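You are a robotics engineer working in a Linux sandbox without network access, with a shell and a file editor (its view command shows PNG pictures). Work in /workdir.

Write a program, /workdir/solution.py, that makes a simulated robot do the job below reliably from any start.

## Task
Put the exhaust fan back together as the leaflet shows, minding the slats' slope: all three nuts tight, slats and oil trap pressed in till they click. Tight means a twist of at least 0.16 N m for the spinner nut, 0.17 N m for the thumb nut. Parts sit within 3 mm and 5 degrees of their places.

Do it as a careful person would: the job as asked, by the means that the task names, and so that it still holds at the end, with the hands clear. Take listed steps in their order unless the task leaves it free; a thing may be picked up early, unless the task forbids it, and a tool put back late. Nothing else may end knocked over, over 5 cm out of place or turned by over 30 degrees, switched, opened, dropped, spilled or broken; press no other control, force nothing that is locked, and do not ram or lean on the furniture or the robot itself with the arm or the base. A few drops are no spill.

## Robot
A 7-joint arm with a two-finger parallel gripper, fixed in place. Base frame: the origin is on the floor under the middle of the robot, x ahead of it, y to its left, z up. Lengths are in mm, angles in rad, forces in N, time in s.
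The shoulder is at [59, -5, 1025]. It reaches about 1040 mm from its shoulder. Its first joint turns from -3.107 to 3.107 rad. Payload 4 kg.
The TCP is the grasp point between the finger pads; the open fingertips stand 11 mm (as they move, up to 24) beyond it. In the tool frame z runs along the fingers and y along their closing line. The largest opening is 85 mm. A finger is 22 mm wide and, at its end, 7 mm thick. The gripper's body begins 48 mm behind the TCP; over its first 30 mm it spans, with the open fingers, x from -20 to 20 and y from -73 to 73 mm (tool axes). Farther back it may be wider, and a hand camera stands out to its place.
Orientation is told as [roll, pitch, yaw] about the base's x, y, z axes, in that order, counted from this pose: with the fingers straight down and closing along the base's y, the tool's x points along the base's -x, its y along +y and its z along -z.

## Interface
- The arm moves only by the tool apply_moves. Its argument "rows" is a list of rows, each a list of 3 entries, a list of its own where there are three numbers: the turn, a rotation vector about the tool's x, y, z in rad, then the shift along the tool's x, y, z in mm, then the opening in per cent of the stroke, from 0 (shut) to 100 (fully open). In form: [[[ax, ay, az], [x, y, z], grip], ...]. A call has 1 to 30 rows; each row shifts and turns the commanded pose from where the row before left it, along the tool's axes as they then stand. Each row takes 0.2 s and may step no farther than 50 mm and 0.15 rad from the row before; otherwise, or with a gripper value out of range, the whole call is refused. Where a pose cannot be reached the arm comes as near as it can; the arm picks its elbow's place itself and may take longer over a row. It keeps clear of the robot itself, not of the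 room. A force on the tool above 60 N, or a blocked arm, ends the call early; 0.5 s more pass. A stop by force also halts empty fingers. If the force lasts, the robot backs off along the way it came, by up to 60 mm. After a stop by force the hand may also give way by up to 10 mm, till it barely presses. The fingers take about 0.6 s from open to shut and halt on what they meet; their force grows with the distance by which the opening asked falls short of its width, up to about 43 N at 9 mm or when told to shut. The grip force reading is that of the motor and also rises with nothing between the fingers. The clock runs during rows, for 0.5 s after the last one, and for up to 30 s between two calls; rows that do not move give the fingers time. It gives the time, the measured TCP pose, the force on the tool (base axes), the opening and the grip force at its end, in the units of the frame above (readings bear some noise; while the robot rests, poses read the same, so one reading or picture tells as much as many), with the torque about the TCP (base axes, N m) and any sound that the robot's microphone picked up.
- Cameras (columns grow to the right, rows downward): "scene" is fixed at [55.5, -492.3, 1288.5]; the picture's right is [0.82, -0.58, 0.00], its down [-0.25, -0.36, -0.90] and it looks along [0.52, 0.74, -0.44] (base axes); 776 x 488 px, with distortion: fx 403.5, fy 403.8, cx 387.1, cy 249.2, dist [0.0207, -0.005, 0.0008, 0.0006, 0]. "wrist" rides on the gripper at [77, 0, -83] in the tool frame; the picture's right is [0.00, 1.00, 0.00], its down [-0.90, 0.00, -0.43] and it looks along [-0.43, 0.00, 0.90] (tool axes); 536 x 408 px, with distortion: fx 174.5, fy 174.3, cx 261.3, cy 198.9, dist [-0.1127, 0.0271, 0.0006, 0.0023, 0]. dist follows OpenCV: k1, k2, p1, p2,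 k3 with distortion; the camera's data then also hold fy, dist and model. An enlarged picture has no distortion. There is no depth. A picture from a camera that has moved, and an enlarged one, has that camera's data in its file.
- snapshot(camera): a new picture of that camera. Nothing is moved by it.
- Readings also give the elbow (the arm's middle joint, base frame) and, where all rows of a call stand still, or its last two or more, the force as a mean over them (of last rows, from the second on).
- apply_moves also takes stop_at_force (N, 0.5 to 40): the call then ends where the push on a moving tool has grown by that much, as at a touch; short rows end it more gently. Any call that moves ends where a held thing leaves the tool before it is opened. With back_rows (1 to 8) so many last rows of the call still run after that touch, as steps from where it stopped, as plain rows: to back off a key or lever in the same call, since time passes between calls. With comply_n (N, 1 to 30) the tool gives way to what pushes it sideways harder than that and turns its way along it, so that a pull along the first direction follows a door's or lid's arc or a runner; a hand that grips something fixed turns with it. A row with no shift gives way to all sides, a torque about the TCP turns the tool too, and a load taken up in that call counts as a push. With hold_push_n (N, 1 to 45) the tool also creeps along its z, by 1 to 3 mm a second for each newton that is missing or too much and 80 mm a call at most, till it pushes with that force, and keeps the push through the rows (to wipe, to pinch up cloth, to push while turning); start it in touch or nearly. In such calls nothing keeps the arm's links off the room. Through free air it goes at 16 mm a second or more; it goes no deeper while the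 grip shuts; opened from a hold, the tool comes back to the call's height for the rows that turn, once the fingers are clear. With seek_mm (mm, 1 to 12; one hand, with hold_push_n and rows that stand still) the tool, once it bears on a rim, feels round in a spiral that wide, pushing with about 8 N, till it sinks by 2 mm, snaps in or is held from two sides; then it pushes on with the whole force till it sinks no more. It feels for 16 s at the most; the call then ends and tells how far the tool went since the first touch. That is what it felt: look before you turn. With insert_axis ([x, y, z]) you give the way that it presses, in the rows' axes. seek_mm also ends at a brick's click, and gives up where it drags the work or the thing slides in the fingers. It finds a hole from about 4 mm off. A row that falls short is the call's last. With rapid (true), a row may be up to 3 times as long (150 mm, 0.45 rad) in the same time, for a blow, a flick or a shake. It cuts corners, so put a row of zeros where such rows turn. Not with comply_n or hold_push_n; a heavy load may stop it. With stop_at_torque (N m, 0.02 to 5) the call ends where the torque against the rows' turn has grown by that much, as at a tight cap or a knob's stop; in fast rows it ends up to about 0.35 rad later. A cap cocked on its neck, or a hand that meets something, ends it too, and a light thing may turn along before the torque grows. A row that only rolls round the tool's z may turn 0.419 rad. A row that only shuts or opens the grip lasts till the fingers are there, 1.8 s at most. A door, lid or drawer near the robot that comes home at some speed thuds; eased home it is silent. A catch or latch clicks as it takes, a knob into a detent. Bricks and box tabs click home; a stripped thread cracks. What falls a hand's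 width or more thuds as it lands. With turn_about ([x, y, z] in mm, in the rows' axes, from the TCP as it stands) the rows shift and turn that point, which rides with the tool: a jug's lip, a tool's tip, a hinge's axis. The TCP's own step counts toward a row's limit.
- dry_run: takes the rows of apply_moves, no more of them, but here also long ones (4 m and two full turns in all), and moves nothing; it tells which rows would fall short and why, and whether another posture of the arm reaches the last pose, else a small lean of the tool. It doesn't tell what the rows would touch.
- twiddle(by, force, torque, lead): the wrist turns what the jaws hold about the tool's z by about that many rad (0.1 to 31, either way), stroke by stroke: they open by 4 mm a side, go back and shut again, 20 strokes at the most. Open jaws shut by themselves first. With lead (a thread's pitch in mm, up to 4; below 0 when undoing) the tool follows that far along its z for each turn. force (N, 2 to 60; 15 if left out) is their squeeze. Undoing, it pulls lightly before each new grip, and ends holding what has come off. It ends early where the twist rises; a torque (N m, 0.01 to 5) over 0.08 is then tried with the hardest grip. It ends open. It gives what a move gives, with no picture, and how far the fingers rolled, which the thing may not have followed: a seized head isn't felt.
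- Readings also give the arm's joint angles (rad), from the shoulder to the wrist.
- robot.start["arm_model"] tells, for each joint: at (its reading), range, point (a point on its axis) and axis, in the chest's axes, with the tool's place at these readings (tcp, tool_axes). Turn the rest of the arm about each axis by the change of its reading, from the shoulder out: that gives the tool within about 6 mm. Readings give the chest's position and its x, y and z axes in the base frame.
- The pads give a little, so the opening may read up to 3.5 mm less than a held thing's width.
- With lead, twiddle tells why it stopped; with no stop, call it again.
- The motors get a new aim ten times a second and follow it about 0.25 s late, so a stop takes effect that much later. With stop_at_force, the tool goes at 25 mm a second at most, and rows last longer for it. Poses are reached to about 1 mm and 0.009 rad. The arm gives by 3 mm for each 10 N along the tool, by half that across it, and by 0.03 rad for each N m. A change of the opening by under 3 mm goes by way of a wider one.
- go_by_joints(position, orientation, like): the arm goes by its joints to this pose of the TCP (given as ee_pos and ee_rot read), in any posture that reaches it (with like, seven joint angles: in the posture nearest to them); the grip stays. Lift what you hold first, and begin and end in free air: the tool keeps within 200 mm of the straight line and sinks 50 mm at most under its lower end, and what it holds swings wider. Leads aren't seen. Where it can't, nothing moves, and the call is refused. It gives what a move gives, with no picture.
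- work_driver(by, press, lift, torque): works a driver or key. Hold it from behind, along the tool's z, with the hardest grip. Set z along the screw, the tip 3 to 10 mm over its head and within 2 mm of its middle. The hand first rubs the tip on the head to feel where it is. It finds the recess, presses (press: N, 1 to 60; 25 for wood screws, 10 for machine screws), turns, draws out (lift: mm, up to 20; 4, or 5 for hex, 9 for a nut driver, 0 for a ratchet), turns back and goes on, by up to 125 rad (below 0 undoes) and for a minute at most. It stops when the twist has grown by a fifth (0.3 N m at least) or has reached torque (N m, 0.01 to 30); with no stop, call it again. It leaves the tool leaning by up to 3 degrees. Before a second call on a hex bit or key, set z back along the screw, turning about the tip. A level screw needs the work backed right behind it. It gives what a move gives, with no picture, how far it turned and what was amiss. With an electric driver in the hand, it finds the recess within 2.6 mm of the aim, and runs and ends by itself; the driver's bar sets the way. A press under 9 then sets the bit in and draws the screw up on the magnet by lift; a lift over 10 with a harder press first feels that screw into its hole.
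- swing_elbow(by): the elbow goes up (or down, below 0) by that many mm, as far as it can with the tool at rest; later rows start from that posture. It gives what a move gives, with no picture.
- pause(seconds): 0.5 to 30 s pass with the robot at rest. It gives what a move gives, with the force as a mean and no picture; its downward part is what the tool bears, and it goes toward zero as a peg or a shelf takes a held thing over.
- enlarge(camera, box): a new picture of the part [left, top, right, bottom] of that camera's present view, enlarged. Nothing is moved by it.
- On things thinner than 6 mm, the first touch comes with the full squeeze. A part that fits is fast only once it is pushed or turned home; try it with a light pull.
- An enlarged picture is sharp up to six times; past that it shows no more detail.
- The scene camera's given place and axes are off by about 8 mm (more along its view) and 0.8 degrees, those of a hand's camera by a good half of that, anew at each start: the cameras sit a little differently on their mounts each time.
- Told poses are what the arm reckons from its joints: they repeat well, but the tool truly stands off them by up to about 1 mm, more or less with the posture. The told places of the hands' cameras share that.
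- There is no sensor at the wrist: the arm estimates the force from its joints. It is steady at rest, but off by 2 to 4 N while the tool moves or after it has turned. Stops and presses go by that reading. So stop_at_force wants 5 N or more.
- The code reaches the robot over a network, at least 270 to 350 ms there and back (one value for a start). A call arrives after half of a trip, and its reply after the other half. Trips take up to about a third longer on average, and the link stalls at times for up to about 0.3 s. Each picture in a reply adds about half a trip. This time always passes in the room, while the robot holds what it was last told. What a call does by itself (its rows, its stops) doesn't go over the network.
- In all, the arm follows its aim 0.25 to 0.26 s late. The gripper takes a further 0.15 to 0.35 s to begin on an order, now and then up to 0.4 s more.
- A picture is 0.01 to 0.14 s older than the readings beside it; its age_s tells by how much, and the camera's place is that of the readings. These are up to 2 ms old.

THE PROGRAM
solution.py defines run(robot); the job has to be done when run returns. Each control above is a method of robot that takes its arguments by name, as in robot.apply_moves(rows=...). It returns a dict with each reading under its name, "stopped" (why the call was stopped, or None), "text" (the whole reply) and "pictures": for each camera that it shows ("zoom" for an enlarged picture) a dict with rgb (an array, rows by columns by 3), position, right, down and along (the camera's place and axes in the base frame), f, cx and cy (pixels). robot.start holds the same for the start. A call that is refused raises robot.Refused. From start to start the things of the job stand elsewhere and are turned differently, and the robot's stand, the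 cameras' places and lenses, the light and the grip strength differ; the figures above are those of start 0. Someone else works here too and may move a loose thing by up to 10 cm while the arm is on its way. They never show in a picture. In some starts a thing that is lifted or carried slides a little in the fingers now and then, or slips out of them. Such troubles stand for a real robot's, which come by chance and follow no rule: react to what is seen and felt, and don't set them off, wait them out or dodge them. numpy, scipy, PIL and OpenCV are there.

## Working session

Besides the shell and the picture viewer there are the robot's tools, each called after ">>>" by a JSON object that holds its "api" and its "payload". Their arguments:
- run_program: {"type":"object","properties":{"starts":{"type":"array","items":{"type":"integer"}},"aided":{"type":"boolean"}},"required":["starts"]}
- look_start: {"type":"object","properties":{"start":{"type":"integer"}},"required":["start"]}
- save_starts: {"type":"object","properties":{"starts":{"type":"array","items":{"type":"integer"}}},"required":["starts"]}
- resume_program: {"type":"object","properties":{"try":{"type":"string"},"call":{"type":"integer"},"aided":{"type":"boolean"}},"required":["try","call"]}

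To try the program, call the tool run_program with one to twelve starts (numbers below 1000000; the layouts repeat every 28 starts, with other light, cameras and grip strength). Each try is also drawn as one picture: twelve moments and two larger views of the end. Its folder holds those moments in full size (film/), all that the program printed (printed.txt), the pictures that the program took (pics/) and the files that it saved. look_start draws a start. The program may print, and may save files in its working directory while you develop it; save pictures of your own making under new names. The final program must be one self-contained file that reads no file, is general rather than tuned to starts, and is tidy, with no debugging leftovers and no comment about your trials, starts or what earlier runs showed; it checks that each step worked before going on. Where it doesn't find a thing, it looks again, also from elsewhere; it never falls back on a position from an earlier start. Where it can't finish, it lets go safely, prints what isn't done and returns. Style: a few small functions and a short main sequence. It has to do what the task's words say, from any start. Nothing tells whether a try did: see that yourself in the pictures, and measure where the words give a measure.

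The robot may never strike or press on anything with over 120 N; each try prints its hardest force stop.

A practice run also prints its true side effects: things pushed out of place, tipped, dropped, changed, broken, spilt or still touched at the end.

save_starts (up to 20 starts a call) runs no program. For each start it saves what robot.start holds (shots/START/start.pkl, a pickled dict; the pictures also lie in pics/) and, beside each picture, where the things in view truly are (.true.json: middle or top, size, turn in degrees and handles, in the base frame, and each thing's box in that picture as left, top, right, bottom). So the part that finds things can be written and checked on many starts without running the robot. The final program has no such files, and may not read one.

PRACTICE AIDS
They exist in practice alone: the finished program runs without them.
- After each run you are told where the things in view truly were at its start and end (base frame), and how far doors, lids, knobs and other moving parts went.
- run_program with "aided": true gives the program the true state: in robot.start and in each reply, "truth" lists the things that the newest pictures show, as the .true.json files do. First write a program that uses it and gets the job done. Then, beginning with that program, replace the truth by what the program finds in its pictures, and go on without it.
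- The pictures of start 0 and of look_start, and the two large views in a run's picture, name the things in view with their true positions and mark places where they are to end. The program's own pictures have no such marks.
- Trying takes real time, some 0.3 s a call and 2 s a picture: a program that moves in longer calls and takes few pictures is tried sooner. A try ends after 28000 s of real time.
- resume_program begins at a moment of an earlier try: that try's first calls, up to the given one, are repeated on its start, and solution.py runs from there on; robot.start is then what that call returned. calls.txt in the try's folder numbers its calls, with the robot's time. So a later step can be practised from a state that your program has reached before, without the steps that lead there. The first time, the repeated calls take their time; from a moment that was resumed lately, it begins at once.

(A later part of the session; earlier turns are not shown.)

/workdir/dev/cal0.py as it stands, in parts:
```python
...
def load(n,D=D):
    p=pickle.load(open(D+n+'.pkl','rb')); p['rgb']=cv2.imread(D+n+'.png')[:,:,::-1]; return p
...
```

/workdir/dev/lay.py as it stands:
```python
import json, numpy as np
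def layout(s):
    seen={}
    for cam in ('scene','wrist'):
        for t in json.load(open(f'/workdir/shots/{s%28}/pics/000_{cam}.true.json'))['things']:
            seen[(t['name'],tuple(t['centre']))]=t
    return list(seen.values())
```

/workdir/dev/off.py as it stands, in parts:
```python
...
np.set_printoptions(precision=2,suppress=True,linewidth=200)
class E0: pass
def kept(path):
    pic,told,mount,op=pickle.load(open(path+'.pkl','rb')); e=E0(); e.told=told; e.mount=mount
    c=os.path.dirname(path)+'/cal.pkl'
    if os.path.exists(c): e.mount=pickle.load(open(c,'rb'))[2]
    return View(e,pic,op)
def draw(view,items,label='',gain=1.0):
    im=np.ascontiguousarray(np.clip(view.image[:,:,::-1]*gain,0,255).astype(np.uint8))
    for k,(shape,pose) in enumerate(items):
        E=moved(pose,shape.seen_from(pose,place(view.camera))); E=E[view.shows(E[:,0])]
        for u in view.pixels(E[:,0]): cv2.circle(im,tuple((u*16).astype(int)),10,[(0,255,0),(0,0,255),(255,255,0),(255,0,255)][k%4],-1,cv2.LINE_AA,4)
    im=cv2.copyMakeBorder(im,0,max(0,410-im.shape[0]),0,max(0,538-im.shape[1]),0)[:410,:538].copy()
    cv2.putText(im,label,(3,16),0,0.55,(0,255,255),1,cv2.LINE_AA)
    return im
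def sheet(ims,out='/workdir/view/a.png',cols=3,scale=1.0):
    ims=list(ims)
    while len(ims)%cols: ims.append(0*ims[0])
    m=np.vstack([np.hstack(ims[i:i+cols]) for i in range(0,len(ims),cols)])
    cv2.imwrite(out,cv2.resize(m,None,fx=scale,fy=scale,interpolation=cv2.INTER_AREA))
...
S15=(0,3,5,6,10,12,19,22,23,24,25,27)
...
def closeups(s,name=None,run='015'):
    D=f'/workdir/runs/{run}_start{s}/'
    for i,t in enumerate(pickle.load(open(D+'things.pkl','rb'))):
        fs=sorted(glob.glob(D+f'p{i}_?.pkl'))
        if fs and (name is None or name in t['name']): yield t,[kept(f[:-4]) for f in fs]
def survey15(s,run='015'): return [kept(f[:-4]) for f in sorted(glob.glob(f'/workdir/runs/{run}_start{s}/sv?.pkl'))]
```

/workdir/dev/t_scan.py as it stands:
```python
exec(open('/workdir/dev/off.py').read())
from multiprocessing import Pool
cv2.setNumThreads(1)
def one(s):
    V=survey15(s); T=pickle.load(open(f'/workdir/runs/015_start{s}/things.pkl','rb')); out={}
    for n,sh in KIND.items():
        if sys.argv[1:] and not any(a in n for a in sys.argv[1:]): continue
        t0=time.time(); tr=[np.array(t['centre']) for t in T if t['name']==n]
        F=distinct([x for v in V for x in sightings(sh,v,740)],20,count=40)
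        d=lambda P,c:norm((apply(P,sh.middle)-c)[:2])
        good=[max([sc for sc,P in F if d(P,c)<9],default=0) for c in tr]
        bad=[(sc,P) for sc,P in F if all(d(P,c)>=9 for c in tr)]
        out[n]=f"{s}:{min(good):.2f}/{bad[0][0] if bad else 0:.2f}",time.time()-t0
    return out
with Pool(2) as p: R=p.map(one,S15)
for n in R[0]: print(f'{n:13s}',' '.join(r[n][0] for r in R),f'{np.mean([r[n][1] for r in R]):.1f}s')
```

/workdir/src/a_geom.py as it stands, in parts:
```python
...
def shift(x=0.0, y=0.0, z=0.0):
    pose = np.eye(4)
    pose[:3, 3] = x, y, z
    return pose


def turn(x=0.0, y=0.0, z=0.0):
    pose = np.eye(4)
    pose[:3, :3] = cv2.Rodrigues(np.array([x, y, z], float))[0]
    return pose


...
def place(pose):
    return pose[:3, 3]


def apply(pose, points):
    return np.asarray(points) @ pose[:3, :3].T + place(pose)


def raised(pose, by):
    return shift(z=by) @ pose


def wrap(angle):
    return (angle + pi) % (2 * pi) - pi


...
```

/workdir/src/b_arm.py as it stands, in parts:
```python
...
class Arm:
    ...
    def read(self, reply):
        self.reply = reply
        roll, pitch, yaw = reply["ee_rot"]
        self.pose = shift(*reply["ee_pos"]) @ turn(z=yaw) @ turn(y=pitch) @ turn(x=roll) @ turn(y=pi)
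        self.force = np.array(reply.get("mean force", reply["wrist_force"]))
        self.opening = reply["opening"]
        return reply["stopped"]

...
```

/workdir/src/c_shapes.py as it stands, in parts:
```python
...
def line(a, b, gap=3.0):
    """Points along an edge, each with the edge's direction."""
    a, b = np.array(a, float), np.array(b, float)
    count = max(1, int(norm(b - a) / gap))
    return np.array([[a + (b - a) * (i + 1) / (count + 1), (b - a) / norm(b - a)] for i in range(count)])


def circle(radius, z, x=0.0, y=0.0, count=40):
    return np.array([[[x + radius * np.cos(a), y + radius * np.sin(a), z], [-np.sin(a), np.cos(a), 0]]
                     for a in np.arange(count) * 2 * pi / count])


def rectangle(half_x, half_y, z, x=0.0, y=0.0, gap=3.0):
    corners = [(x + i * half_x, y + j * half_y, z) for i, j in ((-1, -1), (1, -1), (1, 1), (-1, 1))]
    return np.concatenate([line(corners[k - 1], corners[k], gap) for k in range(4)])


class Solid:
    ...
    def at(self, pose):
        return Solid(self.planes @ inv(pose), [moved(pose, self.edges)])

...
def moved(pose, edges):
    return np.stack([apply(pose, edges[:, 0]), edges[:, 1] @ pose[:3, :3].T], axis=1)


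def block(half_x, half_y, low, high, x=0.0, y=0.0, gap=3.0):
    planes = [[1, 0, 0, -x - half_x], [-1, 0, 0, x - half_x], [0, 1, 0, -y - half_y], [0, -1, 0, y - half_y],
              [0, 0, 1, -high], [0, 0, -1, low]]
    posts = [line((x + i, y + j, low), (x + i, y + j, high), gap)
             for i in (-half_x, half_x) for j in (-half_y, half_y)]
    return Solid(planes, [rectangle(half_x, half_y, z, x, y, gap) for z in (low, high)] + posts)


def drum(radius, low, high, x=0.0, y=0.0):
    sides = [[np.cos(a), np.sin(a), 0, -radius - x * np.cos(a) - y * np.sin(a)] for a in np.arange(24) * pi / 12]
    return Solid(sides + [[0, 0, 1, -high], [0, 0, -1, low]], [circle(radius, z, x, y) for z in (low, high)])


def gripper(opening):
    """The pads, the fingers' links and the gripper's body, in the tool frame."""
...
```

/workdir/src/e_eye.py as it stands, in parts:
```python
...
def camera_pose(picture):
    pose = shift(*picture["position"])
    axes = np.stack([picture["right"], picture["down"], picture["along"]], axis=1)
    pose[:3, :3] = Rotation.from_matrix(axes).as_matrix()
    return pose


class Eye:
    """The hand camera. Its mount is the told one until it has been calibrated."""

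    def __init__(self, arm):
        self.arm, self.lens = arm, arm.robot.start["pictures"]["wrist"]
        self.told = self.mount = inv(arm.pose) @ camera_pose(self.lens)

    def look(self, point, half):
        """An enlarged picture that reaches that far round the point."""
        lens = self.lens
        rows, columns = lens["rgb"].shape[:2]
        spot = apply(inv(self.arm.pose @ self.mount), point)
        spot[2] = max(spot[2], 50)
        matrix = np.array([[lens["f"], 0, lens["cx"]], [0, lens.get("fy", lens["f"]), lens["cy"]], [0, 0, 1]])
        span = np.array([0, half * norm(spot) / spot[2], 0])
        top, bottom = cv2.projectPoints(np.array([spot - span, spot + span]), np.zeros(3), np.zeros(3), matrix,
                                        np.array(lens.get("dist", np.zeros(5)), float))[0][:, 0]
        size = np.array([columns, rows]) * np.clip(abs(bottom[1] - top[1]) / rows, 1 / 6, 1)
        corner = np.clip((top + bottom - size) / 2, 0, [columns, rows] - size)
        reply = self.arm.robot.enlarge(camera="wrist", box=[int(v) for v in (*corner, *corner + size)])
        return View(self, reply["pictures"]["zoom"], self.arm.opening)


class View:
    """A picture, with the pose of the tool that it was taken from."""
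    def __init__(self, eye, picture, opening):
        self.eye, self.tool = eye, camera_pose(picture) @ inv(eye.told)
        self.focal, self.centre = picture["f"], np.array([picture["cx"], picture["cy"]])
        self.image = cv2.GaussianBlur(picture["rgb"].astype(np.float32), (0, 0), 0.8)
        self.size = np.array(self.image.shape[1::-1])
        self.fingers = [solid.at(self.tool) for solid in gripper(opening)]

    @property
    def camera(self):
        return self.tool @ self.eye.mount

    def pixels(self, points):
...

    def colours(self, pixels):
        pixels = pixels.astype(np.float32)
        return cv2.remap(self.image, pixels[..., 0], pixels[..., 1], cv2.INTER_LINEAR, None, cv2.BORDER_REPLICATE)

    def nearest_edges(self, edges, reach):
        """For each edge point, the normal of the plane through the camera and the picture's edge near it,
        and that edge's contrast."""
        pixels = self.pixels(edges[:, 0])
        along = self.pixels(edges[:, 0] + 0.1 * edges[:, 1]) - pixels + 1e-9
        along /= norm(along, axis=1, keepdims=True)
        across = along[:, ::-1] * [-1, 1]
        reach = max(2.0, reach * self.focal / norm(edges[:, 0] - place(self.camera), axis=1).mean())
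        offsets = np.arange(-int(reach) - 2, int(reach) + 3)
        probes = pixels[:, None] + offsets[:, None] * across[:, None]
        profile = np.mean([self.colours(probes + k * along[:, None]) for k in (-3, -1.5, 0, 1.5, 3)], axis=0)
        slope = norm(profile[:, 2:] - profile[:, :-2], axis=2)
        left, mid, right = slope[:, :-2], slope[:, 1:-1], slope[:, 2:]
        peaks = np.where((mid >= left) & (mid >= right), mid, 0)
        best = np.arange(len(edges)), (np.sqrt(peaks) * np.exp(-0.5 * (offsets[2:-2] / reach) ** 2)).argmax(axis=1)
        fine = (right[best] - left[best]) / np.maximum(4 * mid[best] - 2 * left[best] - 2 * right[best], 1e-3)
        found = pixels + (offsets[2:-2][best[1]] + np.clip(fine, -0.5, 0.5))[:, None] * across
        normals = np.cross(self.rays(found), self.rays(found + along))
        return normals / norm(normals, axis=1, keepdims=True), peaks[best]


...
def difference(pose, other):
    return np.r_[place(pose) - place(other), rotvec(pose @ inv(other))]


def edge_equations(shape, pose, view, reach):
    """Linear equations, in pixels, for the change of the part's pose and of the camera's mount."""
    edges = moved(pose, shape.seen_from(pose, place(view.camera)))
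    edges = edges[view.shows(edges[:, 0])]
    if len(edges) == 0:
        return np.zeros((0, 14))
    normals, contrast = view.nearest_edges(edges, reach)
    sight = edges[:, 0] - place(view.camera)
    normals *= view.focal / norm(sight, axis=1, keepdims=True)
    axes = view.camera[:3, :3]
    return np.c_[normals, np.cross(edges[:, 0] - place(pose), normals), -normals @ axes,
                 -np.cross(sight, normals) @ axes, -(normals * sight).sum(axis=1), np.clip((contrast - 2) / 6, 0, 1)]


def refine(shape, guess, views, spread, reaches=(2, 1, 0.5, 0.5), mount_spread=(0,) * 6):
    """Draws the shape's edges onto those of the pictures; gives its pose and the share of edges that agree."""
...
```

```bash
cd /workdir && cat >> src/c_shapes.py <<'EOF'


class Shape:
    """A part, with its origin under its middle. A camera knows it by its edges, and by the colour at its core
    (least and most hue, saturation and brightness). rolls are the ways in which it may lie."""

    def __init__(self, name, solids, edges, core, colour, rolls=(0,), rounded=False):
        self.name, self.solids, self.core, self.colour, self.rounded = name, solids, core[:, 0], colour, rounded
        self.edges = np.random.default_rng(0).permutation(np.concatenate(edges))
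        self.hull = np.concatenate([solid.edges[:, 0] for solid in solids])
        self.middle = np.array([0, 0, self.hull[:, 2].max() / 2])
        self.radius = norm(self.hull - self.middle, axis=1).max()
        self.stances = [raised(turn(x=roll), -apply(turn(x=roll), self.hull)[:, 2].min()) for roll in rolls]

    def hides(self, pose, points, eye, margin=-0.25):
        points, eye = apply(inv(pose), points), apply(inv(pose), eye)
        return np.any([solid.hides(points, eye, margin) for solid in self.solids], axis=0)

    def seen_from(self, pose, eye, count=None):
        """The edges that the part doesn't hide itself."""
        edges = moved(pose, self.edges[:count])
        return edges[~self.hides(pose, edges[:, 0], eye)]
EOF
cat > src/d_parts.py <<'EOF'


def edges_of(*solids):
    return [solid.edges for solid in solids]


def ring(name, radius, height, hole, colour, rolls):
    body = drum(radius, 0, height)
    return Shape(name, [body], [body.edges, circle(hole, height, count=20)],
                 circle((radius + hole) / 2, height - 1, count=6), colour, rolls, rounded=True)


FLANGE, BOSS, SHAFT_TIP, STUD_TIP, POCKET_Y = 84.0, 33.5, 83.5, 111.0, -119.4
STUDS = [(-91, 94), (91, 94)]
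SLOTS = [64, 32, 0, -32, -64]
SLAT_SOLIDS = [block(5.8, 9.4, 10.3, 35, gap=2), block(80, 12.9, -1.1, 1.1, gap=8).at(shift(z=18.2) @ turn(x=0.75)),
               *[block(*size, x=x, gap=2.5) for x in (-85, 85) for size in ((4.8, 9.4, 8, 26.6), (4.1, 7.3, 0, 8))]]
TRAP_SOLIDS = [block(24.8, 10.7, 0, 35), block(27.7, 13.3, 35, 43.5)]

HOUSING = Shape("housing", [block(105, 105, 0, FLANGE), block(31, 14.5, 50, FLANGE, y=POCKET_Y),
                            *[drum(3, FLANGE, STUD_TIP, *stud) for stud in STUDS]],
                [circle(77.8, FLANGE, count=90), rectangle(104.7, 104.7, FLANGE, gap=8),
                 rectangle(25.3, 11.3, FLANGE, y=POCKET_Y)],
                circle(92, FLANGE, count=12), [(-60, 0, 90), (300, 0.2, 300)])
SPACER = ring("spacer", 10.8, 9.8, 4.3, [(33, 0.08, 60), (75, 1, 300)], (0, pi / 2))
ROTOR = Shape("rotor", [drum(18, 0, 26), drum(73, 4, 22)], [circle(17.8, 25.7), circle(4.1, 26, count=24)],
              circle(11, 25, count=8), [(200, 0.35, 50), (228, 1, 300)], rounded=True)
WASHER = ring("washer", 12.8, 4, 4.3, [(-15, 0.3, 50), (13, 1, 300)], (0, 0.45, 0.85))
SPINNER = Shape("spinner nut", [drum(15.5, 0, 13), drum(11, 13, 18), drum(5, 18, 21)], edges_of(drum(15.5, 0, 13)),
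                circle(8, 15, count=6), [(150, 0, 110), (300, 0.17, 300)], (0, pi / 2), rounded=True)
FRAME = Shape("frame", [block(*bar, 0, 15.6, x, y, gap=6) for bar, x, y in
                        (((13.5, 105), -91.5, 0), ((13.5, 105), 91.5, 0), ((78, 11), 0, -94), ((78, 11), 0, 94))],
              [rectangle(104.9, 104.9, 15.6, gap=12), rectangle(77.9, 82.8, 15.6, gap=12),
               *[circle(3.3, 15.6, *stud, count=24) for stud in STUDS],
               *[rectangle(4.2, 8.3, 15.6, x, y, gap=4) for x in (-85, 85) for y in SLOTS]],
              rectangle(97, 94, 15, gap=60), [(-60, 0, 35), (26, 0.5, 190)])
THUMB_NUT = ring("thumb nut", 12.1, 13.6, 3.3, [(150, 0, 0), (300, 0.35, 140)], (0, pi / 2))
SLAT = Shape("slat", SLAT_SOLIDS, edges_of(*SLAT_SOLIDS), line((-100, 0, 18), (100, 0, 18), gap=22),
             [(-60, 0, 50), (300, 0.1, 300)], (0, pi / 2, -pi / 2))
TRAP = Shape("oil trap", TRAP_SOLIDS, edges_of(*TRAP_SOLIDS), rectangle(18, 4, 30, gap=12),
             [(20, 0.6, 40), (35, 1, 300)], (0, 1.5, -1.5, pi))
EOF
python - <<'EOF'
s=open('src/e_eye.py').read()
s=s.replace("""        self.told = self.mount = inv(arm.pose) @ camera_pose(self.lens)
""","""        self.told = self.mount = inv(arm.pose) @ camera_pose(self.lens)
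        self.white = np.array([1.0, 1.0, 0.92])
""")
s=s.replace("""        self.fingers = [solid.at(self.tool) for solid in gripper(opening)]
""","""        self.fingers = [solid.at(self.tool) for solid in gripper(opening)]
        dy, dx = np.gradient(self.image, axis=(0, 1))
        tensor = np.stack([dx * dx - dy * dy, 2 * dx * dy, dx * dx + dy * dy], axis=2).sum(axis=3)
        tensor = cv2.GaussianBlur(tensor, (0, 0), 1.0)
        self.grain = tensor[..., :2] / (tensor[..., 2:] + 20)
""")
s=s.replace("""    def colours(self, pixels):
        pixels = pixels.astype(np.float32)
        return cv2.remap(self.image, pixels[..., 0], pixels[..., 1], cv2.INTER_LINEAR, None, cv2.BORDER_REPLICATE)
""",'''    def colours(self, pixels):
        return sample(self.image, pixels, cv2.BORDER_REPLICATE)

    def coloured(self, shape):
        """Where the picture has the part's colour."""
        hsv = cv2.cvtColor((self.image / self.eye.white).astype(np.float32), cv2.COLOR_RGB2HSV)
        hsv[..., 0] = (hsv[..., 0] + 60) % 360 - 60
        return cv2.inRange(hsv, *np.array(shape.colour, float)) // 255

    def alignment(self, edges, offsets=np.zeros((1, 3))):
        """For each offset and edge point, how clearly the picture has an edge of that direction there."""
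        middle = edges[:, 0] + offsets.mean(axis=0)
        u, v = (self.pixels(middle + 0.1 * edges[:, 1]) - self.pixels(middle)).T
        wanted = np.c_[v * v - u * u, -2 * u * v] / (u * u + v * v + 1e-9)[:, None]
        return (sample(self.grain, self.pixels(edges[:, 0] + offsets[:, None])) * wanted).sum(axis=2)
''')
s=s.replace("""class Eye:""","""def sample(image, pixels, border=cv2.BORDER_CONSTANT):
    return cv2.remap(image, pixels.astype(np.float32), None, cv2.INTER_LINEAR, None, border)


class Eye:""")
s=s.replace("edges = moved(pose, shape.seen_from(pose, place(view.camera)))","edges = shape.seen_from(pose, place(view.camera))")
s+='''

def sightings(shape, view, table):
    """Rough poses on the table at which the picture may show the part, each with a score."""
    mask, eye = view.coloured(shape), place(view.camera)
    pitch = int(np.clip(np.sqrt(mask.sum() / 3000) + 1, 2, 3))
    rays = view.rays(pitch * np.argwhere(mask[::pitch, ::pitch])[:, ::-1])
    found = []
    for stance in shape.stances:
        count = 1 if shape.rounded and stance[2, 2] > 0.99 else int(np.clip(1.4 * shape.radius, 16, 120))
        for yaw in np.arange(count) * 2 * pi / count:
            pose = turn(z=yaw) @ stance
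            core = apply(pose, shape.core)
            spots = eye + rays * ((table + 2 + core[0, 2] - eye[2]) / rays[:, 2:]) - core[0]
            for point in core[:0:-1]:
                spots = spots[sample(mask, view.pixels(spots + point)[None])[0] > 0] if len(spots) else spots
            if len(spots):
                edges = shape.seen_from(pose, eye - spots.mean(axis=0), count=200)
                spots = spots[np.argsort(-view.alignment(edges[:24], spots).mean(axis=1))[:150]]
                scores = view.alignment(edges, spots).mean(axis=1)
                found += distinct([(score, shift(*spot) @ pose) for score, spot in zip(scores, spots) if score > 0.2], 15)
    return found


def distinct(scored, distance, angle=4.0, count=8):
    """The best of the scored poses, leaving out those that are near a better one."""
    kept = []
    for score, pose in sorted(scored, key=lambda pair: -pair[0]):
        if all(norm(place(pose) - place(other)) > distance or norm(pose[:3, :3] - other[:3, :3]) > 1.4 * angle
               for _, other in kept):
            kept.append((score, pose))
            if len(kept) == count:
                break
    return kept
'''
open('src/e_eye.py','w').write(s)
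s=open('dev/off.py').read()
s=s.replace("E=moved(pose,shape.seen_from(pose,place(view.camera)))","E=shape.seen_from(pose,place(view.camera))")
s=s.replace("""    if os.path.exists(c): e.mount=pickle.load(open(c,'rb'))[2]
""","""    e.white=np.array([1,1,.92])
    if os.path.exists(c):
        H,_,e.mount=pickle.load(open(c,'rb'))
        if c not in WH:
            v=View(e,pickle.load(open(os.path.dirname(path)+'/cal2.pkl','rb'))[0],op); W=np.median(v.colours(v.pixels(apply(H,HOUSING.core))[None])[0],0); WH[c]=W/W[1]
        e.white=WH[c]
""").replace("class E0: pass","class E0: pass\nWH={}\nKIND={'shaft spacer':SPACER,'fibre washer':WASHER,'fan rotor':ROTOR,'spinner nut':SPINNER,'thumb nut':THUMB_NUT,'louvre slat':SLAT,'oil trap':TRAP,'louvre frame':FRAME}")
s="import os\nos.environ['OMP_NUM_THREADS']=os.environ['OPENBLAS_NUM_THREADS']='1'\n"+s
open('dev/off.py','w').write(s)
EOF
time python dev/t_scan.py 2>&1 | tail -20
```

```text
shaft spacer  0:0.88/0.84 3:0.87/0.71 5:0.88/0.72 6:0.85/0.70 10:0.81/0.78 12:0.88/0.79 19:0.87/0.93 22:0.77/0.81 23:0.82/0.78 24:0.79/0.77 25:0.89/0.75 27:0.83/0.58 0.2s
fibre washer  0:0.77/0.00 3:0.85/0.00 5:0.82/0.00 6:0.74/0.00 10:0.83/0.69 12:0.79/0.00 19:0.82/0.46 22:0.83/0.32 23:0.79/0.00 24:0.81/0.00 25:0.57/0.00 27:0.75/0.00 0.1s
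fan rotor     0:0.86/0.49 3:0.73/0.43 5:0.80/0.53 6:0.85/0.51 10:0.87/0.53 12:0.76/0.46 19:0.82/0.40 22:0.78/0.47 23:0.82/0.47 24:0.78/0.50 25:0.76/0.40 27:0.76/0.42 0.1s
spinner nut   0:0.84/0.93 3:0.85/0.88 5:0.00/0.90 6:0.00/0.91 10:0.86/0.92 12:0.79/0.92 19:0.00/0.93 22:0.79/0.89 23:0.81/0.89 24:0.83/0.89 25:0.84/0.88 27:0.84/0.92 1.9s
thumb nut     0:0.00/0.91 3:0.00/0.90 5:0.00/0.93 6:0.00/0.91 10:0.00/0.93 12:0.00/0.94 19:0.00/0.95 22:0.00/0.89 23:0.00/0.90 24:0.00/0.94 25:0.00/0.92 27:0.00/0.96 1.1s
louvre slat   0:0.47/0.48 3:0.45/0.65 5:0.00/0.53 6:0.48/0.48 10:0.43/0.58 12:0.53/0.47 19:0.57/0.55 22:0.47/0.64 23:0.52/0.37 24:0.39/0.45 25:0.47/0.43 27:0.47/0.44 11.4s
oil trap      0:0.83/0.45 3:0.81/0.46 5:0.87/0.34 6:0.80/0.37 10:0.84/0.45 12:0.83/0.45 19:0.75/0.43 22:0.74/0.56 23:0.81/0.40 24:0.78/0.42 25:0.81/0.25 27:0.75/0.37 0.7s
louvre frame  0:0.68/0.00 3:0.00/0.35 5:0.82/0.00 6:0.80/0.00 10:0.86/0.23 12:0.87/0.00 19:0.63/0.21 22:0.79/0.00 23:0.85/0.00 24:0.86/0.00 25:0.78/0.00 27:0.73/0.00 3.2s
real	1m54.749s
user	3m43.090s
sys	0m0.346s
```

```bash
cd /workdir && cat > /tmp/v.py <<'EOF'
exec(open('/workdir/dev/off.py').read())
def crop(v,sh,P,label,size=190):
    im=draw(v,[]); c=v.pixels(apply(P,sh.middle)); r=max(30,sh.radius*1.3*v.focal/norm(place(P)-place(v.camera))); k=size/2/r
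    M=np.array([[k,0,size/2-k*c[0]],[0,k,size/2-k*c[1]]]); im=cv2.warpAffine(im,M,(size,size))
    for u in v.pixels(sh.seen_from(P,place(v.camera))[:,0]): cv2.circle(im,tuple(((M@[*u,1])*16).astype(int)),8,(0,255,0),-1,cv2.LINE_AA,4)
    cv2.putText(im,label,(3,14),0,0.45,(0,255,255),1,cv2.LINE_AA); return im
ims=[]
for s,sh in ((19,SPACER),(19,SPINNER),(5,THUMB_NUT),(22,SLAT)):
    V=survey15(s); F=[(sc,P,v) for v in V for sc,P in sightings(sh,v,740)]; vv={id(P):v for _,P,v in F}
    F=distinct([f[:2] for f in F],20,count=10)
    ims+=[crop(vv[id(P)],sh,P,f'{sc:.2f} {P[0,3]:.0f},{P[1,3]:.0f}') for sc,P in F]+[np.zeros((190,190,3),np.uint8)]*(10-len(F))
sheet(ims,cols=10)
EOF
python /tmp/v.py; sed -n '/^def crop/,/return im$/p' /tmp/v.py >> dev/off.py
```

```text
(no output)
```

View /workdir/view/a.png

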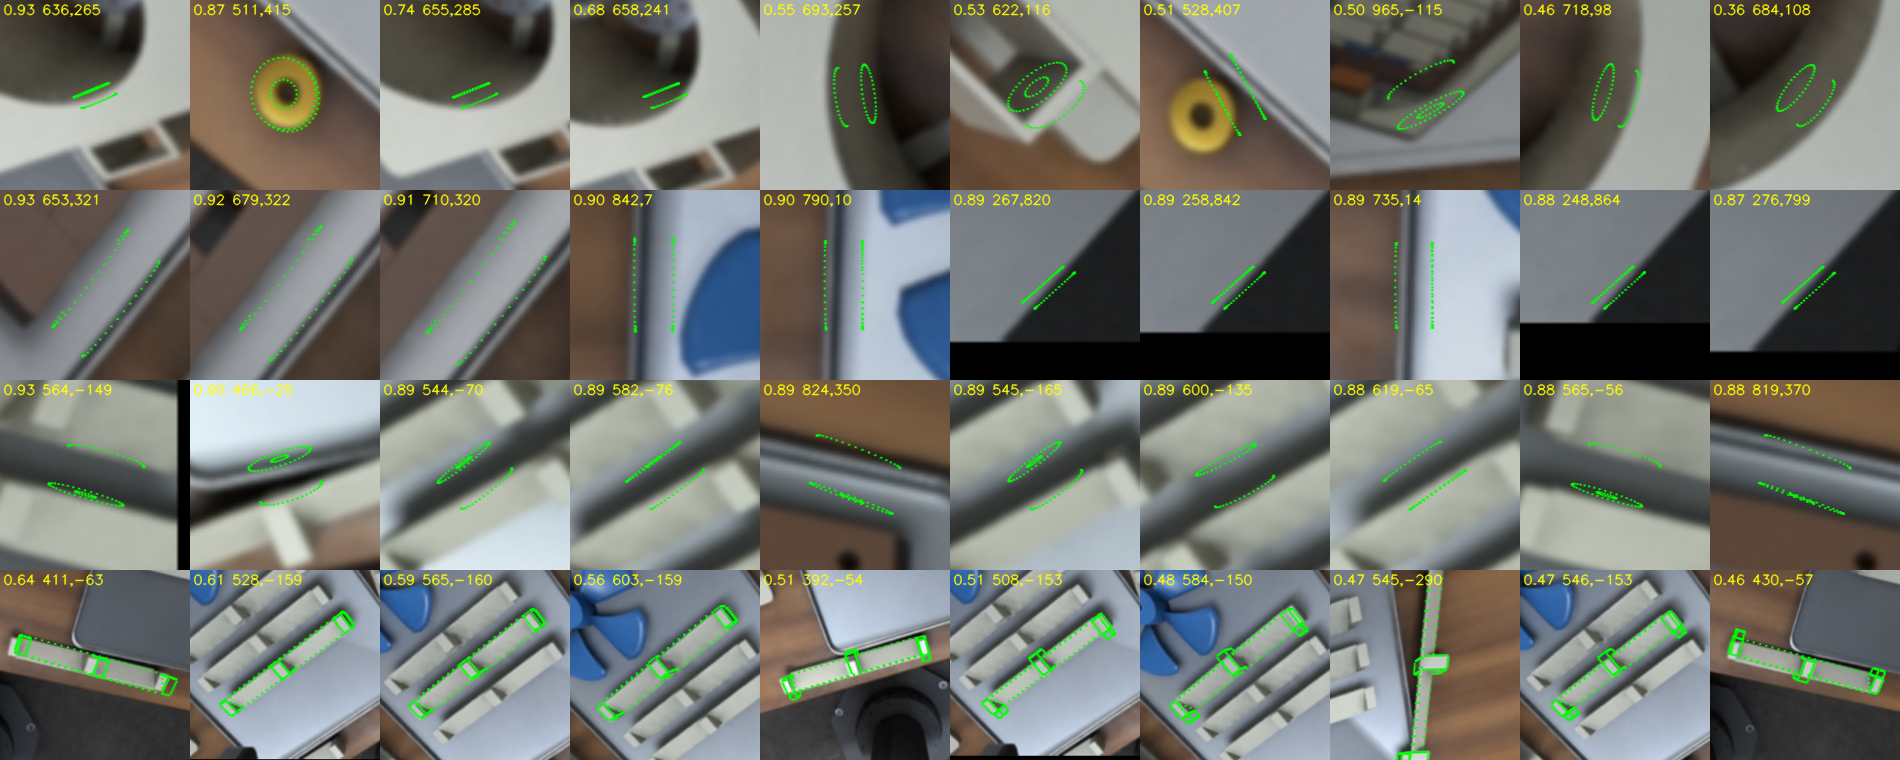

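```bash
cd /workdir && python - <<'EOF'
s=open('src/e_eye.py').read()
a=s.index('    def alignment('); b=s.index('    def nearest_edges')
s=s[:a]+'''    def likeness(self, edges, offsets=np.zeros((1, 3))):
        """For each offset, how well the directions of the picture's edges match these edges, from -1 to 1."""
        points = edges[:, 0] + offsets.mean(axis=0)
        u, v = (self.pixels(points + 0.1 * edges[:, 1]) - self.pixels(points)).T
        length = np.hypot(u, v)[:, None] + 1e-6
        wanted, weights = np.c_[v * v - u * u, -2 * u * v] / length ** 2, length / length.sum()
        wanted = weights * (wanted - 0.8 * (weights * wanted).sum(axis=0))
        return np.tensordot(sample(self.grain, self.pixels(edges[:, 0] + offsets[:, None])), wanted)

'''+s[b:]
a=s.index('def sightings(')
s=s[:a]+'''def sightings(shape, view, table):
    """Rough poses on the table at which the picture may show the part, each with a score."""
    mask, eye = view.coloured(shape), place(view.camera)
    pitch = 3 if mask.sum() > 12000 else 2
    rays = view.rays(pitch * np.argwhere(mask[::pitch, ::pitch])[:, ::-1])
    found = []
    for stance in shape.stances:
        count = 1 if shape.rounded and stance[2, 2] > 0.99 else int(np.clip(1.4 * shape.radius, 16, 120))
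        level = eye + rays * (table + 2 + apply(stance, shape.core[0])[2] - eye[2]) / rays[:, 2:]
        for pose in (turn(z=2 * pi * k / count) @ stance for k in range(count)):
            core = apply(pose, shape.core)
            spots = level - core[0]
            for point in core[:0:-1]:
                spots = spots[sample(mask, view.pixels(spots + point)[None])[0] > 0] if len(spots) else spots
            if len(spots):
                edges = shape.seen_from(pose, eye - spots.mean(axis=0), count=200)
                spots = spots[np.argsort(-view.likeness(edges[:30], spots))[:150]]
                scored = zip(view.likeness(edges, spots), spots)
                found += distinct(shape, [(score, shift(*spot) @ pose) for score, spot in scored if score > 0.25])
    return found


def distinct(shape, scored, count=8, distance=20, angle=pi):
    """The best of the scored poses, leaving out those that are near a better one."""
    poses = np.array([pose for _, pose in scored]).reshape(-1, 4, 4)
    scores, middles = np.array([score for score, _ in scored]), poses @ np.r_[shape.middle, 1]
    kept, left = [], np.argsort(-scores)
    while len(left) and len(kept) < count:
        kept.append(scored[left[0]])
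        left = left[(norm(middles[left] - middles[left[0]], axis=1) > distance)
                    | (norm((poses[left] - poses[left[0]])[:, :3, :3], axis=(1, 2)) > 1.4 * angle)]
    return kept
'''
open('src/e_eye.py','w').write(s)
s=open('src/c_shapes.py').read()
s=s.replace('''        """The edges that the part doesn't hide itself."""
        edges = moved(pose, self.edges[:count])
''','''        """The edges that the part doesn't hide itself, and the flanks of a round one."""
        edges = self.edges[:count]
        if self.rounded:
            x, y, _ = apply(inv(pose), eye)
            radius, _, height = self.solids[0].edges[:, 0].max(axis=0)
            flanks = np.concatenate([line((0, side, 0), (0, side, height), radius / 7) for side in (-radius, radius)])
            edges = np.concatenate([edges, moved(turn(z=np.arctan2(y, x)), flanks)])
        edges = moved(pose, edges)
''')
open('src/c_shapes.py','w').write(s)
s=open('dev/t_scan.py').read()
s=s.replace("distinct([x for v in V for x in sightings(sh,v,740)],20,count=40)","distinct(sh,[x for v in V for x in sightings(sh,v,740)],40)").replace("<9","<14").replace(">=9",">=14")
open('dev/t_scan.py','w').write(s)
s=open('/tmp/v.py').read().replace("distinct([f[:2] for f in F],20,count=10)","distinct(sh,[f[:2] for f in F],10)")
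open('/tmp/v.py','w').write(s)
EOF
time python dev/t_scan.py 2>&1 | tail -20
```

```text
shaft spacer  0:0.88/0.39 3:0.87/0.34 5:0.88/0.39 6:0.84/0.37 10:0.81/0.42 12:0.88/0.46 19:0.87/0.34 22:0.77/0.46 23:0.82/0.35 24:0.77/0.43 25:0.89/0.49 27:0.84/0.41 0.2s
fibre washer  0:0.78/0.00 3:0.85/0.00 5:0.82/0.00 6:0.73/0.00 10:0.82/0.68 12:0.76/0.00 19:0.80/0.48 22:0.83/0.00 23:0.78/0.00 24:0.81/0.00 25:0.52/0.00 27:0.75/0.00 0.1s
fan rotor     0:0.84/0.49 3:0.71/0.44 5:0.78/0.53 6:0.83/0.51 10:0.85/0.53 12:0.75/0.47 19:0.80/0.40 22:0.77/0.47 23:0.80/0.47 24:0.77/0.50 25:0.74/0.40 27:0.76/0.42 0.0s
spinner nut   0:0.84/0.57 3:0.85/0.62 5:0.70/0.50 6:0.74/0.48 10:0.86/0.64 12:0.78/0.56 19:0.74/0.51 22:0.78/0.48 23:0.81/0.50 24:0.82/0.49 25:0.81/0.60 27:0.84/0.60 1.4s
thumb nut     0:0.61/0.58 3:0.41/0.39 5:0.60/0.49 6:0.62/0.55 10:0.59/0.55 12:0.65/0.34 19:0.57/0.47 22:0.58/0.40 23:0.59/0.56 24:0.70/0.48 25:0.60/0.37 27:0.65/0.39 0.8s
louvre slat   0:0.55/0.38 3:0.60/0.49 5:0.56/0.44 6:0.57/0.41 10:0.61/0.40 12:0.60/0.45 19:0.64/0.37 22:0.59/0.46 23:0.60/0.38 24:0.50/0.44 25:0.58/0.42 27:0.57/0.44 8.6s
oil trap      0:0.75/0.41 3:0.74/0.00 5:0.74/0.36 6:0.75/0.00 10:0.76/0.43 12:0.74/0.40 19:0.66/0.32 22:0.71/0.00 23:0.76/0.49 24:0.75/0.00 25:0.72/0.00 27:0.68/0.30 0.5s
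louvre frame  0:0.64/0.00 3:0.33/0.00 5:0.79/0.00 6:0.77/0.00 10:0.84/0.00 12:0.84/0.00 19:0.59/0.00 22:0.75/0.00 23:0.82/0.00 24:0.83/0.00 25:0.74/0.00 27:0.69/0.00 2.5s
real	1m26.480s
user	2m50.199s
sys	0m0.473s
```

```bash
cd /workdir && cat >> src/e_eye.py <<'EOF'


def identify(shape, views, table):
    """The parts of this shape that the views show, the surest first, each as (score, pose)."""
    rough = [pair for view in views for pair in sightings(shape, view, table)]
    fitted = []
    for _, guess in distinct(shape, rough, count=16, distance=8, angle=0.6):
        pose, agreement = refine(shape, guess, views, [4, 4, 4, 0.15, 0.15, 0.1], reaches=(5, 3, 2, 1, 0.5))
        likeness = np.mean([view.likeness(shape.seen_from(pose, place(view.camera))) for view in views])
        fitted.append(((agreement + likeness) / 2, pose))
    return fitted
EOF
cat > dev/t_id.py <<'EOF'
exec(open('/workdir/dev/off.py').read())
from multiprocessing import Pool
cv2.setNumThreads(1)
def one(s):
    out=[]
    for t,V in closeups(s):
        n=t['name']
        if n not in KIND or sys.argv[1:] and not any(a in n for a in sys.argv[1:]): continue
        sh=KIND[n]; t0=time.time(); c=np.array(t['centre'])
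        F=sorted([f for f in identify(sh,V,740) if norm(apply(f[1],sh.middle)-c)<18],key=lambda f:-f[0])
        if not F: out.append((n,s,None)); continue
        sc,P=F[0]; d=apply(P,sh.middle)-c; tilt=np.degrees(np.arccos(P[2,2])); yaw=np.degrees(wrap(np.arctan2(P[1,0],P[0,0])-np.radians(t['yaw'])))*(not sh.rounded)
        alt=max([q for q,Q in F if (norm(Q[:3,2]-P[:3,2])>.5 if sh.rounded else norm(difference(P,Q)[3:])>.6)],default=0)
        out.append((n,s,(sc,sc-alt,norm(d[:2]),d[2],tilt-t['tilt'],yaw,time.time()-t0,t['tilt'])))
    return out
with Pool(2) as p: R=sum(p.map(one,S15,1),[])
for n in KIND:
    A=np.array([r[2] for r in R if r[0]==n and r[2]])
    if len(A): print(f'{n:13s}',len(A),'min',A.min(0),'med',np.median(A,0),'max',A.max(0))
for n,s,r in R:
    if not r or r[0]<.5 or r[1]<.04 or r[2]>3 or abs(r[3])>2.5 or abs(r[4])>5 or abs(r[5])>4: print('  ',n,s,np.array(r))
EOF
time python dev/t_id.py 2>&1 | tail -50
```

```text
shaft spacer  10 min [ 0.82  0.42  0.82 -1.52  0.49 -0.    0.11  0.  ] med [ 0.9   0.56  0.96 -0.43  0.86  0.    0.17  0.  ] max [ 0.92  0.59  2.53  0.48  1.54 -0.    0.19  0.  ]
fibre washer  10 min [  0.53   0.13   0.37  -1.15 -16.2    0.     0.17   0.  ] med [ 0.86  0.51  1.24 -0.69  0.4   0.    0.23 18.  ] max [ 0.92  0.59  1.73  0.02  1.46  0.    0.41 52.  ]
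fan rotor     9 min [ 0.92  0.92  1.45 -1.61  0.11  0.    0.05  0.  ] med [ 0.93  0.93  1.68 -0.77  0.47  0.    0.08  0.  ] max [0.94 0.94 4.29 0.03 0.83 0.   0.12 0.  ]
spinner nut   9 min [ 0.61  0.19  0.52 -2.2   1.21  0.    0.28  0.  ] med [ 0.64  0.32  1.46 -0.85  2.4   0.    0.4   0.  ] max [0.72 0.4  3.22 3.85 6.61 0.   1.82 0.  ]
thumb nut     20 min [ 0.61  0.27  0.08 -1.36  3.33 -0.    0.1   0.  ] med [ 0.65  0.33  1.08 -0.43  4.37  0.    0.15  0.  ] max [ 0.69  0.4   2.49  0.61  4.93 -0.    0.24  0.  ]
louvre slat   45 min [   0.66    0.01    0.26   -1.86    0.03 -179.97    0.74    0.  ] med [ 0.78  0.13  1.2  -0.91  1.71 -0.04  1.26  0.  ] max [  0.84   0.33   2.48   0.52   4.24 179.98   2.5   88.  ]
oil trap      9 min [   0.72    0.      0.37   -2.07   -0.47 -179.56    0.88    0.  ] med [ 0.75  0.    1.17 -1.59  0.33  0.34  1.18  0.  ] max [  0.85   0.01   2.71  -0.57   0.73 179.84   1.33  86.  ]
louvre frame  9 min [ 0.9   0.12  0.35 -1.72  0.06 -0.51  0.44  0.  ] med [ 0.92  0.13  0.91 -0.77  0.1   0.01  0.49  0.  ] max [ 0.93  0.14  1.7  -0.09  0.2   0.51  0.63  0.  ]
   oil trap 0 [  0.75   0.     1.22  -1.69   0.41 179.63   1.29   0.  ]
   fan rotor 5 [0.92 0.92 4.29 0.03 0.83 0.   0.09 0.  ]
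   oil trap 5 [ 0.72  0.    2.71 -0.57  0.73  0.42  1.1   0.  ]
   louvre slat 6 [  0.66   0.1    0.32  -1.55   4.24 179.98   0.81   0.  ]
   oil trap 6 [ 0.85  0.    0.83 -2.07  0.33 -0.02  0.88  0.  ]
   louvre slat 10 [   0.76    0.19    0.52   -0.82    1.65 -179.97    1.22    0.  ]
   louvre slat 10 [ 0.81  0.04  0.48 -0.59  1.61 -0.08  1.38  0.  ]
   oil trap 10 [   0.77    0.      0.48   -1.03   -0.47 -179.56    0.95   86.  ]
   oil trap 12 [ 0.79  0.01  0.37 -1.07  0.64 -0.2   1.25  0.  ]
   oil trap 19 [  0.75   0.     1.17  -1.67   0.3  179.84   0.98   0.  ]
   spinner nut 19 [ 0.63  0.19  3.22  3.85  1.85 -0.    0.28  0.  ]
   louvre slat 22 [ 0.81  0.01  0.82 -0.56  2.28 -0.05  1.6   0.  ]
   oil trap 22 [ 0.79  0.01  1.09 -1.92  0.33  0.67  1.32  0.  ]
   oil trap 23 [ 0.74  0.    1.38 -1.59  0.14  0.34  1.33  0.  ]
   spinner nut 23 [ 0.63  0.23  1.46 -1.64  6.61  0.    0.4   0.  ]
   fibre washer 25 [  0.53   0.13   0.55  -0.78 -16.2    0.     0.18  47.  ]
   oil trap 25 [ 0.73  0.    1.7  -1.18  0.34  0.31  1.18  0.  ]
real	0m54.821s
user	1m36.634s
sys	0m0.658s
```

```bash
cd /workdir && cat > /tmp/v.py <<'EOF'
exec(open('/workdir/dev/off.py').read())
ims=[]
for s,n in ((6,'slat'),(10,'slat'),(22,'slat'),(25,'washer'),(19,'spinner'),(0,'thumb'),(12,'washer'),(23,'spinner')):
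    for t,V in closeups(s,n):
        sh=KIND[t['name']]; c=np.array(t['centre'])
        F=sorted([f for f in identify(sh,V,740) if norm(apply(f[1],sh.middle)-c)<18],key=lambda f:-f[0]); sc,P=F[0]
        yaw=abs(wrap(np.arctan2(P[1,0],P[0,0])-np.radians(t['yaw'])))
        alt=max([q for q,Q in F if norm(difference(P,Q)[3:])>.6],default=0)
        if n=='slat' and yaw<1 and sc-alt>.03: continue
        print(s,t)
        ims+=[crop(v,sh,P,f'{s} {sc:.2f}',320) for v in (V[0],V[-1])]
sheet(ims,cols=6)
EOF
python /tmp/v.py
```

```text
6 {'name': 'louvre slat', 'centre': [564.0, -110.0, 762.0], 'size': [180.0, 22.0, 36.0], 'yaw': -90.0, 'tilt': 0, 'foot_top_z': [744.0, 780.0]}
10 {'name': 'louvre slat', 'centre': [551.0, -60.0, 762.0], 'size': [180.0, 22.0, 36.0], 'yaw': -90.0, 'tilt': 0, 'foot_top_z': [744.0, 780.0]}
22 {'name': 'louvre slat', 'centre': [411.0, -54.0, 758.0], 'size': [180.0, 22.0, 36.0], 'yaw': 89.0, 'tilt': 0, 'foot_top_z': [740.0, 776.0]}
25 {'name': 'fibre washer', 'centre': [522.0, 532.0, 751.0], 'size': [26.0, 26.0, 4.0], 'yaw': 48.0, 'tilt': 47, 'foot_top_z': [736.0, 766.0]}
19 {'name': 'spinner nut', 'centre': [889.0, -304.0, 750.0], 'size': [32.0, 32.0, 21.0], 'yaw': 106.0, 'tilt': 0, 'foot_top_z': [740.0, 761.0]}
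0 {'name': 'thumb nut', 'centre': [468.0, 274.0, 747.0], 'size': [25.0, 25.0, 14.0], 'yaw': -82.0, 'tilt': 0, 'foot_top_z': [740.0, 754.0]}
0 {'name': 'thumb nut', 'centre': [492.0, 90.0, 747.0], 'size': [25.0, 25.0, 14.0], 'yaw': -78.0, 'tilt': 0, 'foot_top_z': [740.0, 754.0]}
12 {'name': 'fibre washer', 'centre': [599.0, 257.0, 751.0], 'size': [26.0, 26.0, 4.0], 'yaw': -113.0, 'tilt': 51, 'foot_top_z': [737.0, 765.0]}
23 {'name': 'spinner nut', 'centre': [558.0, -261.0, 750.0], 'size': [32.0, 32.0, 21.0], 'yaw': -80.0, 'tilt': 0, 'foot_top_z': [740.0, 761.0]}
```

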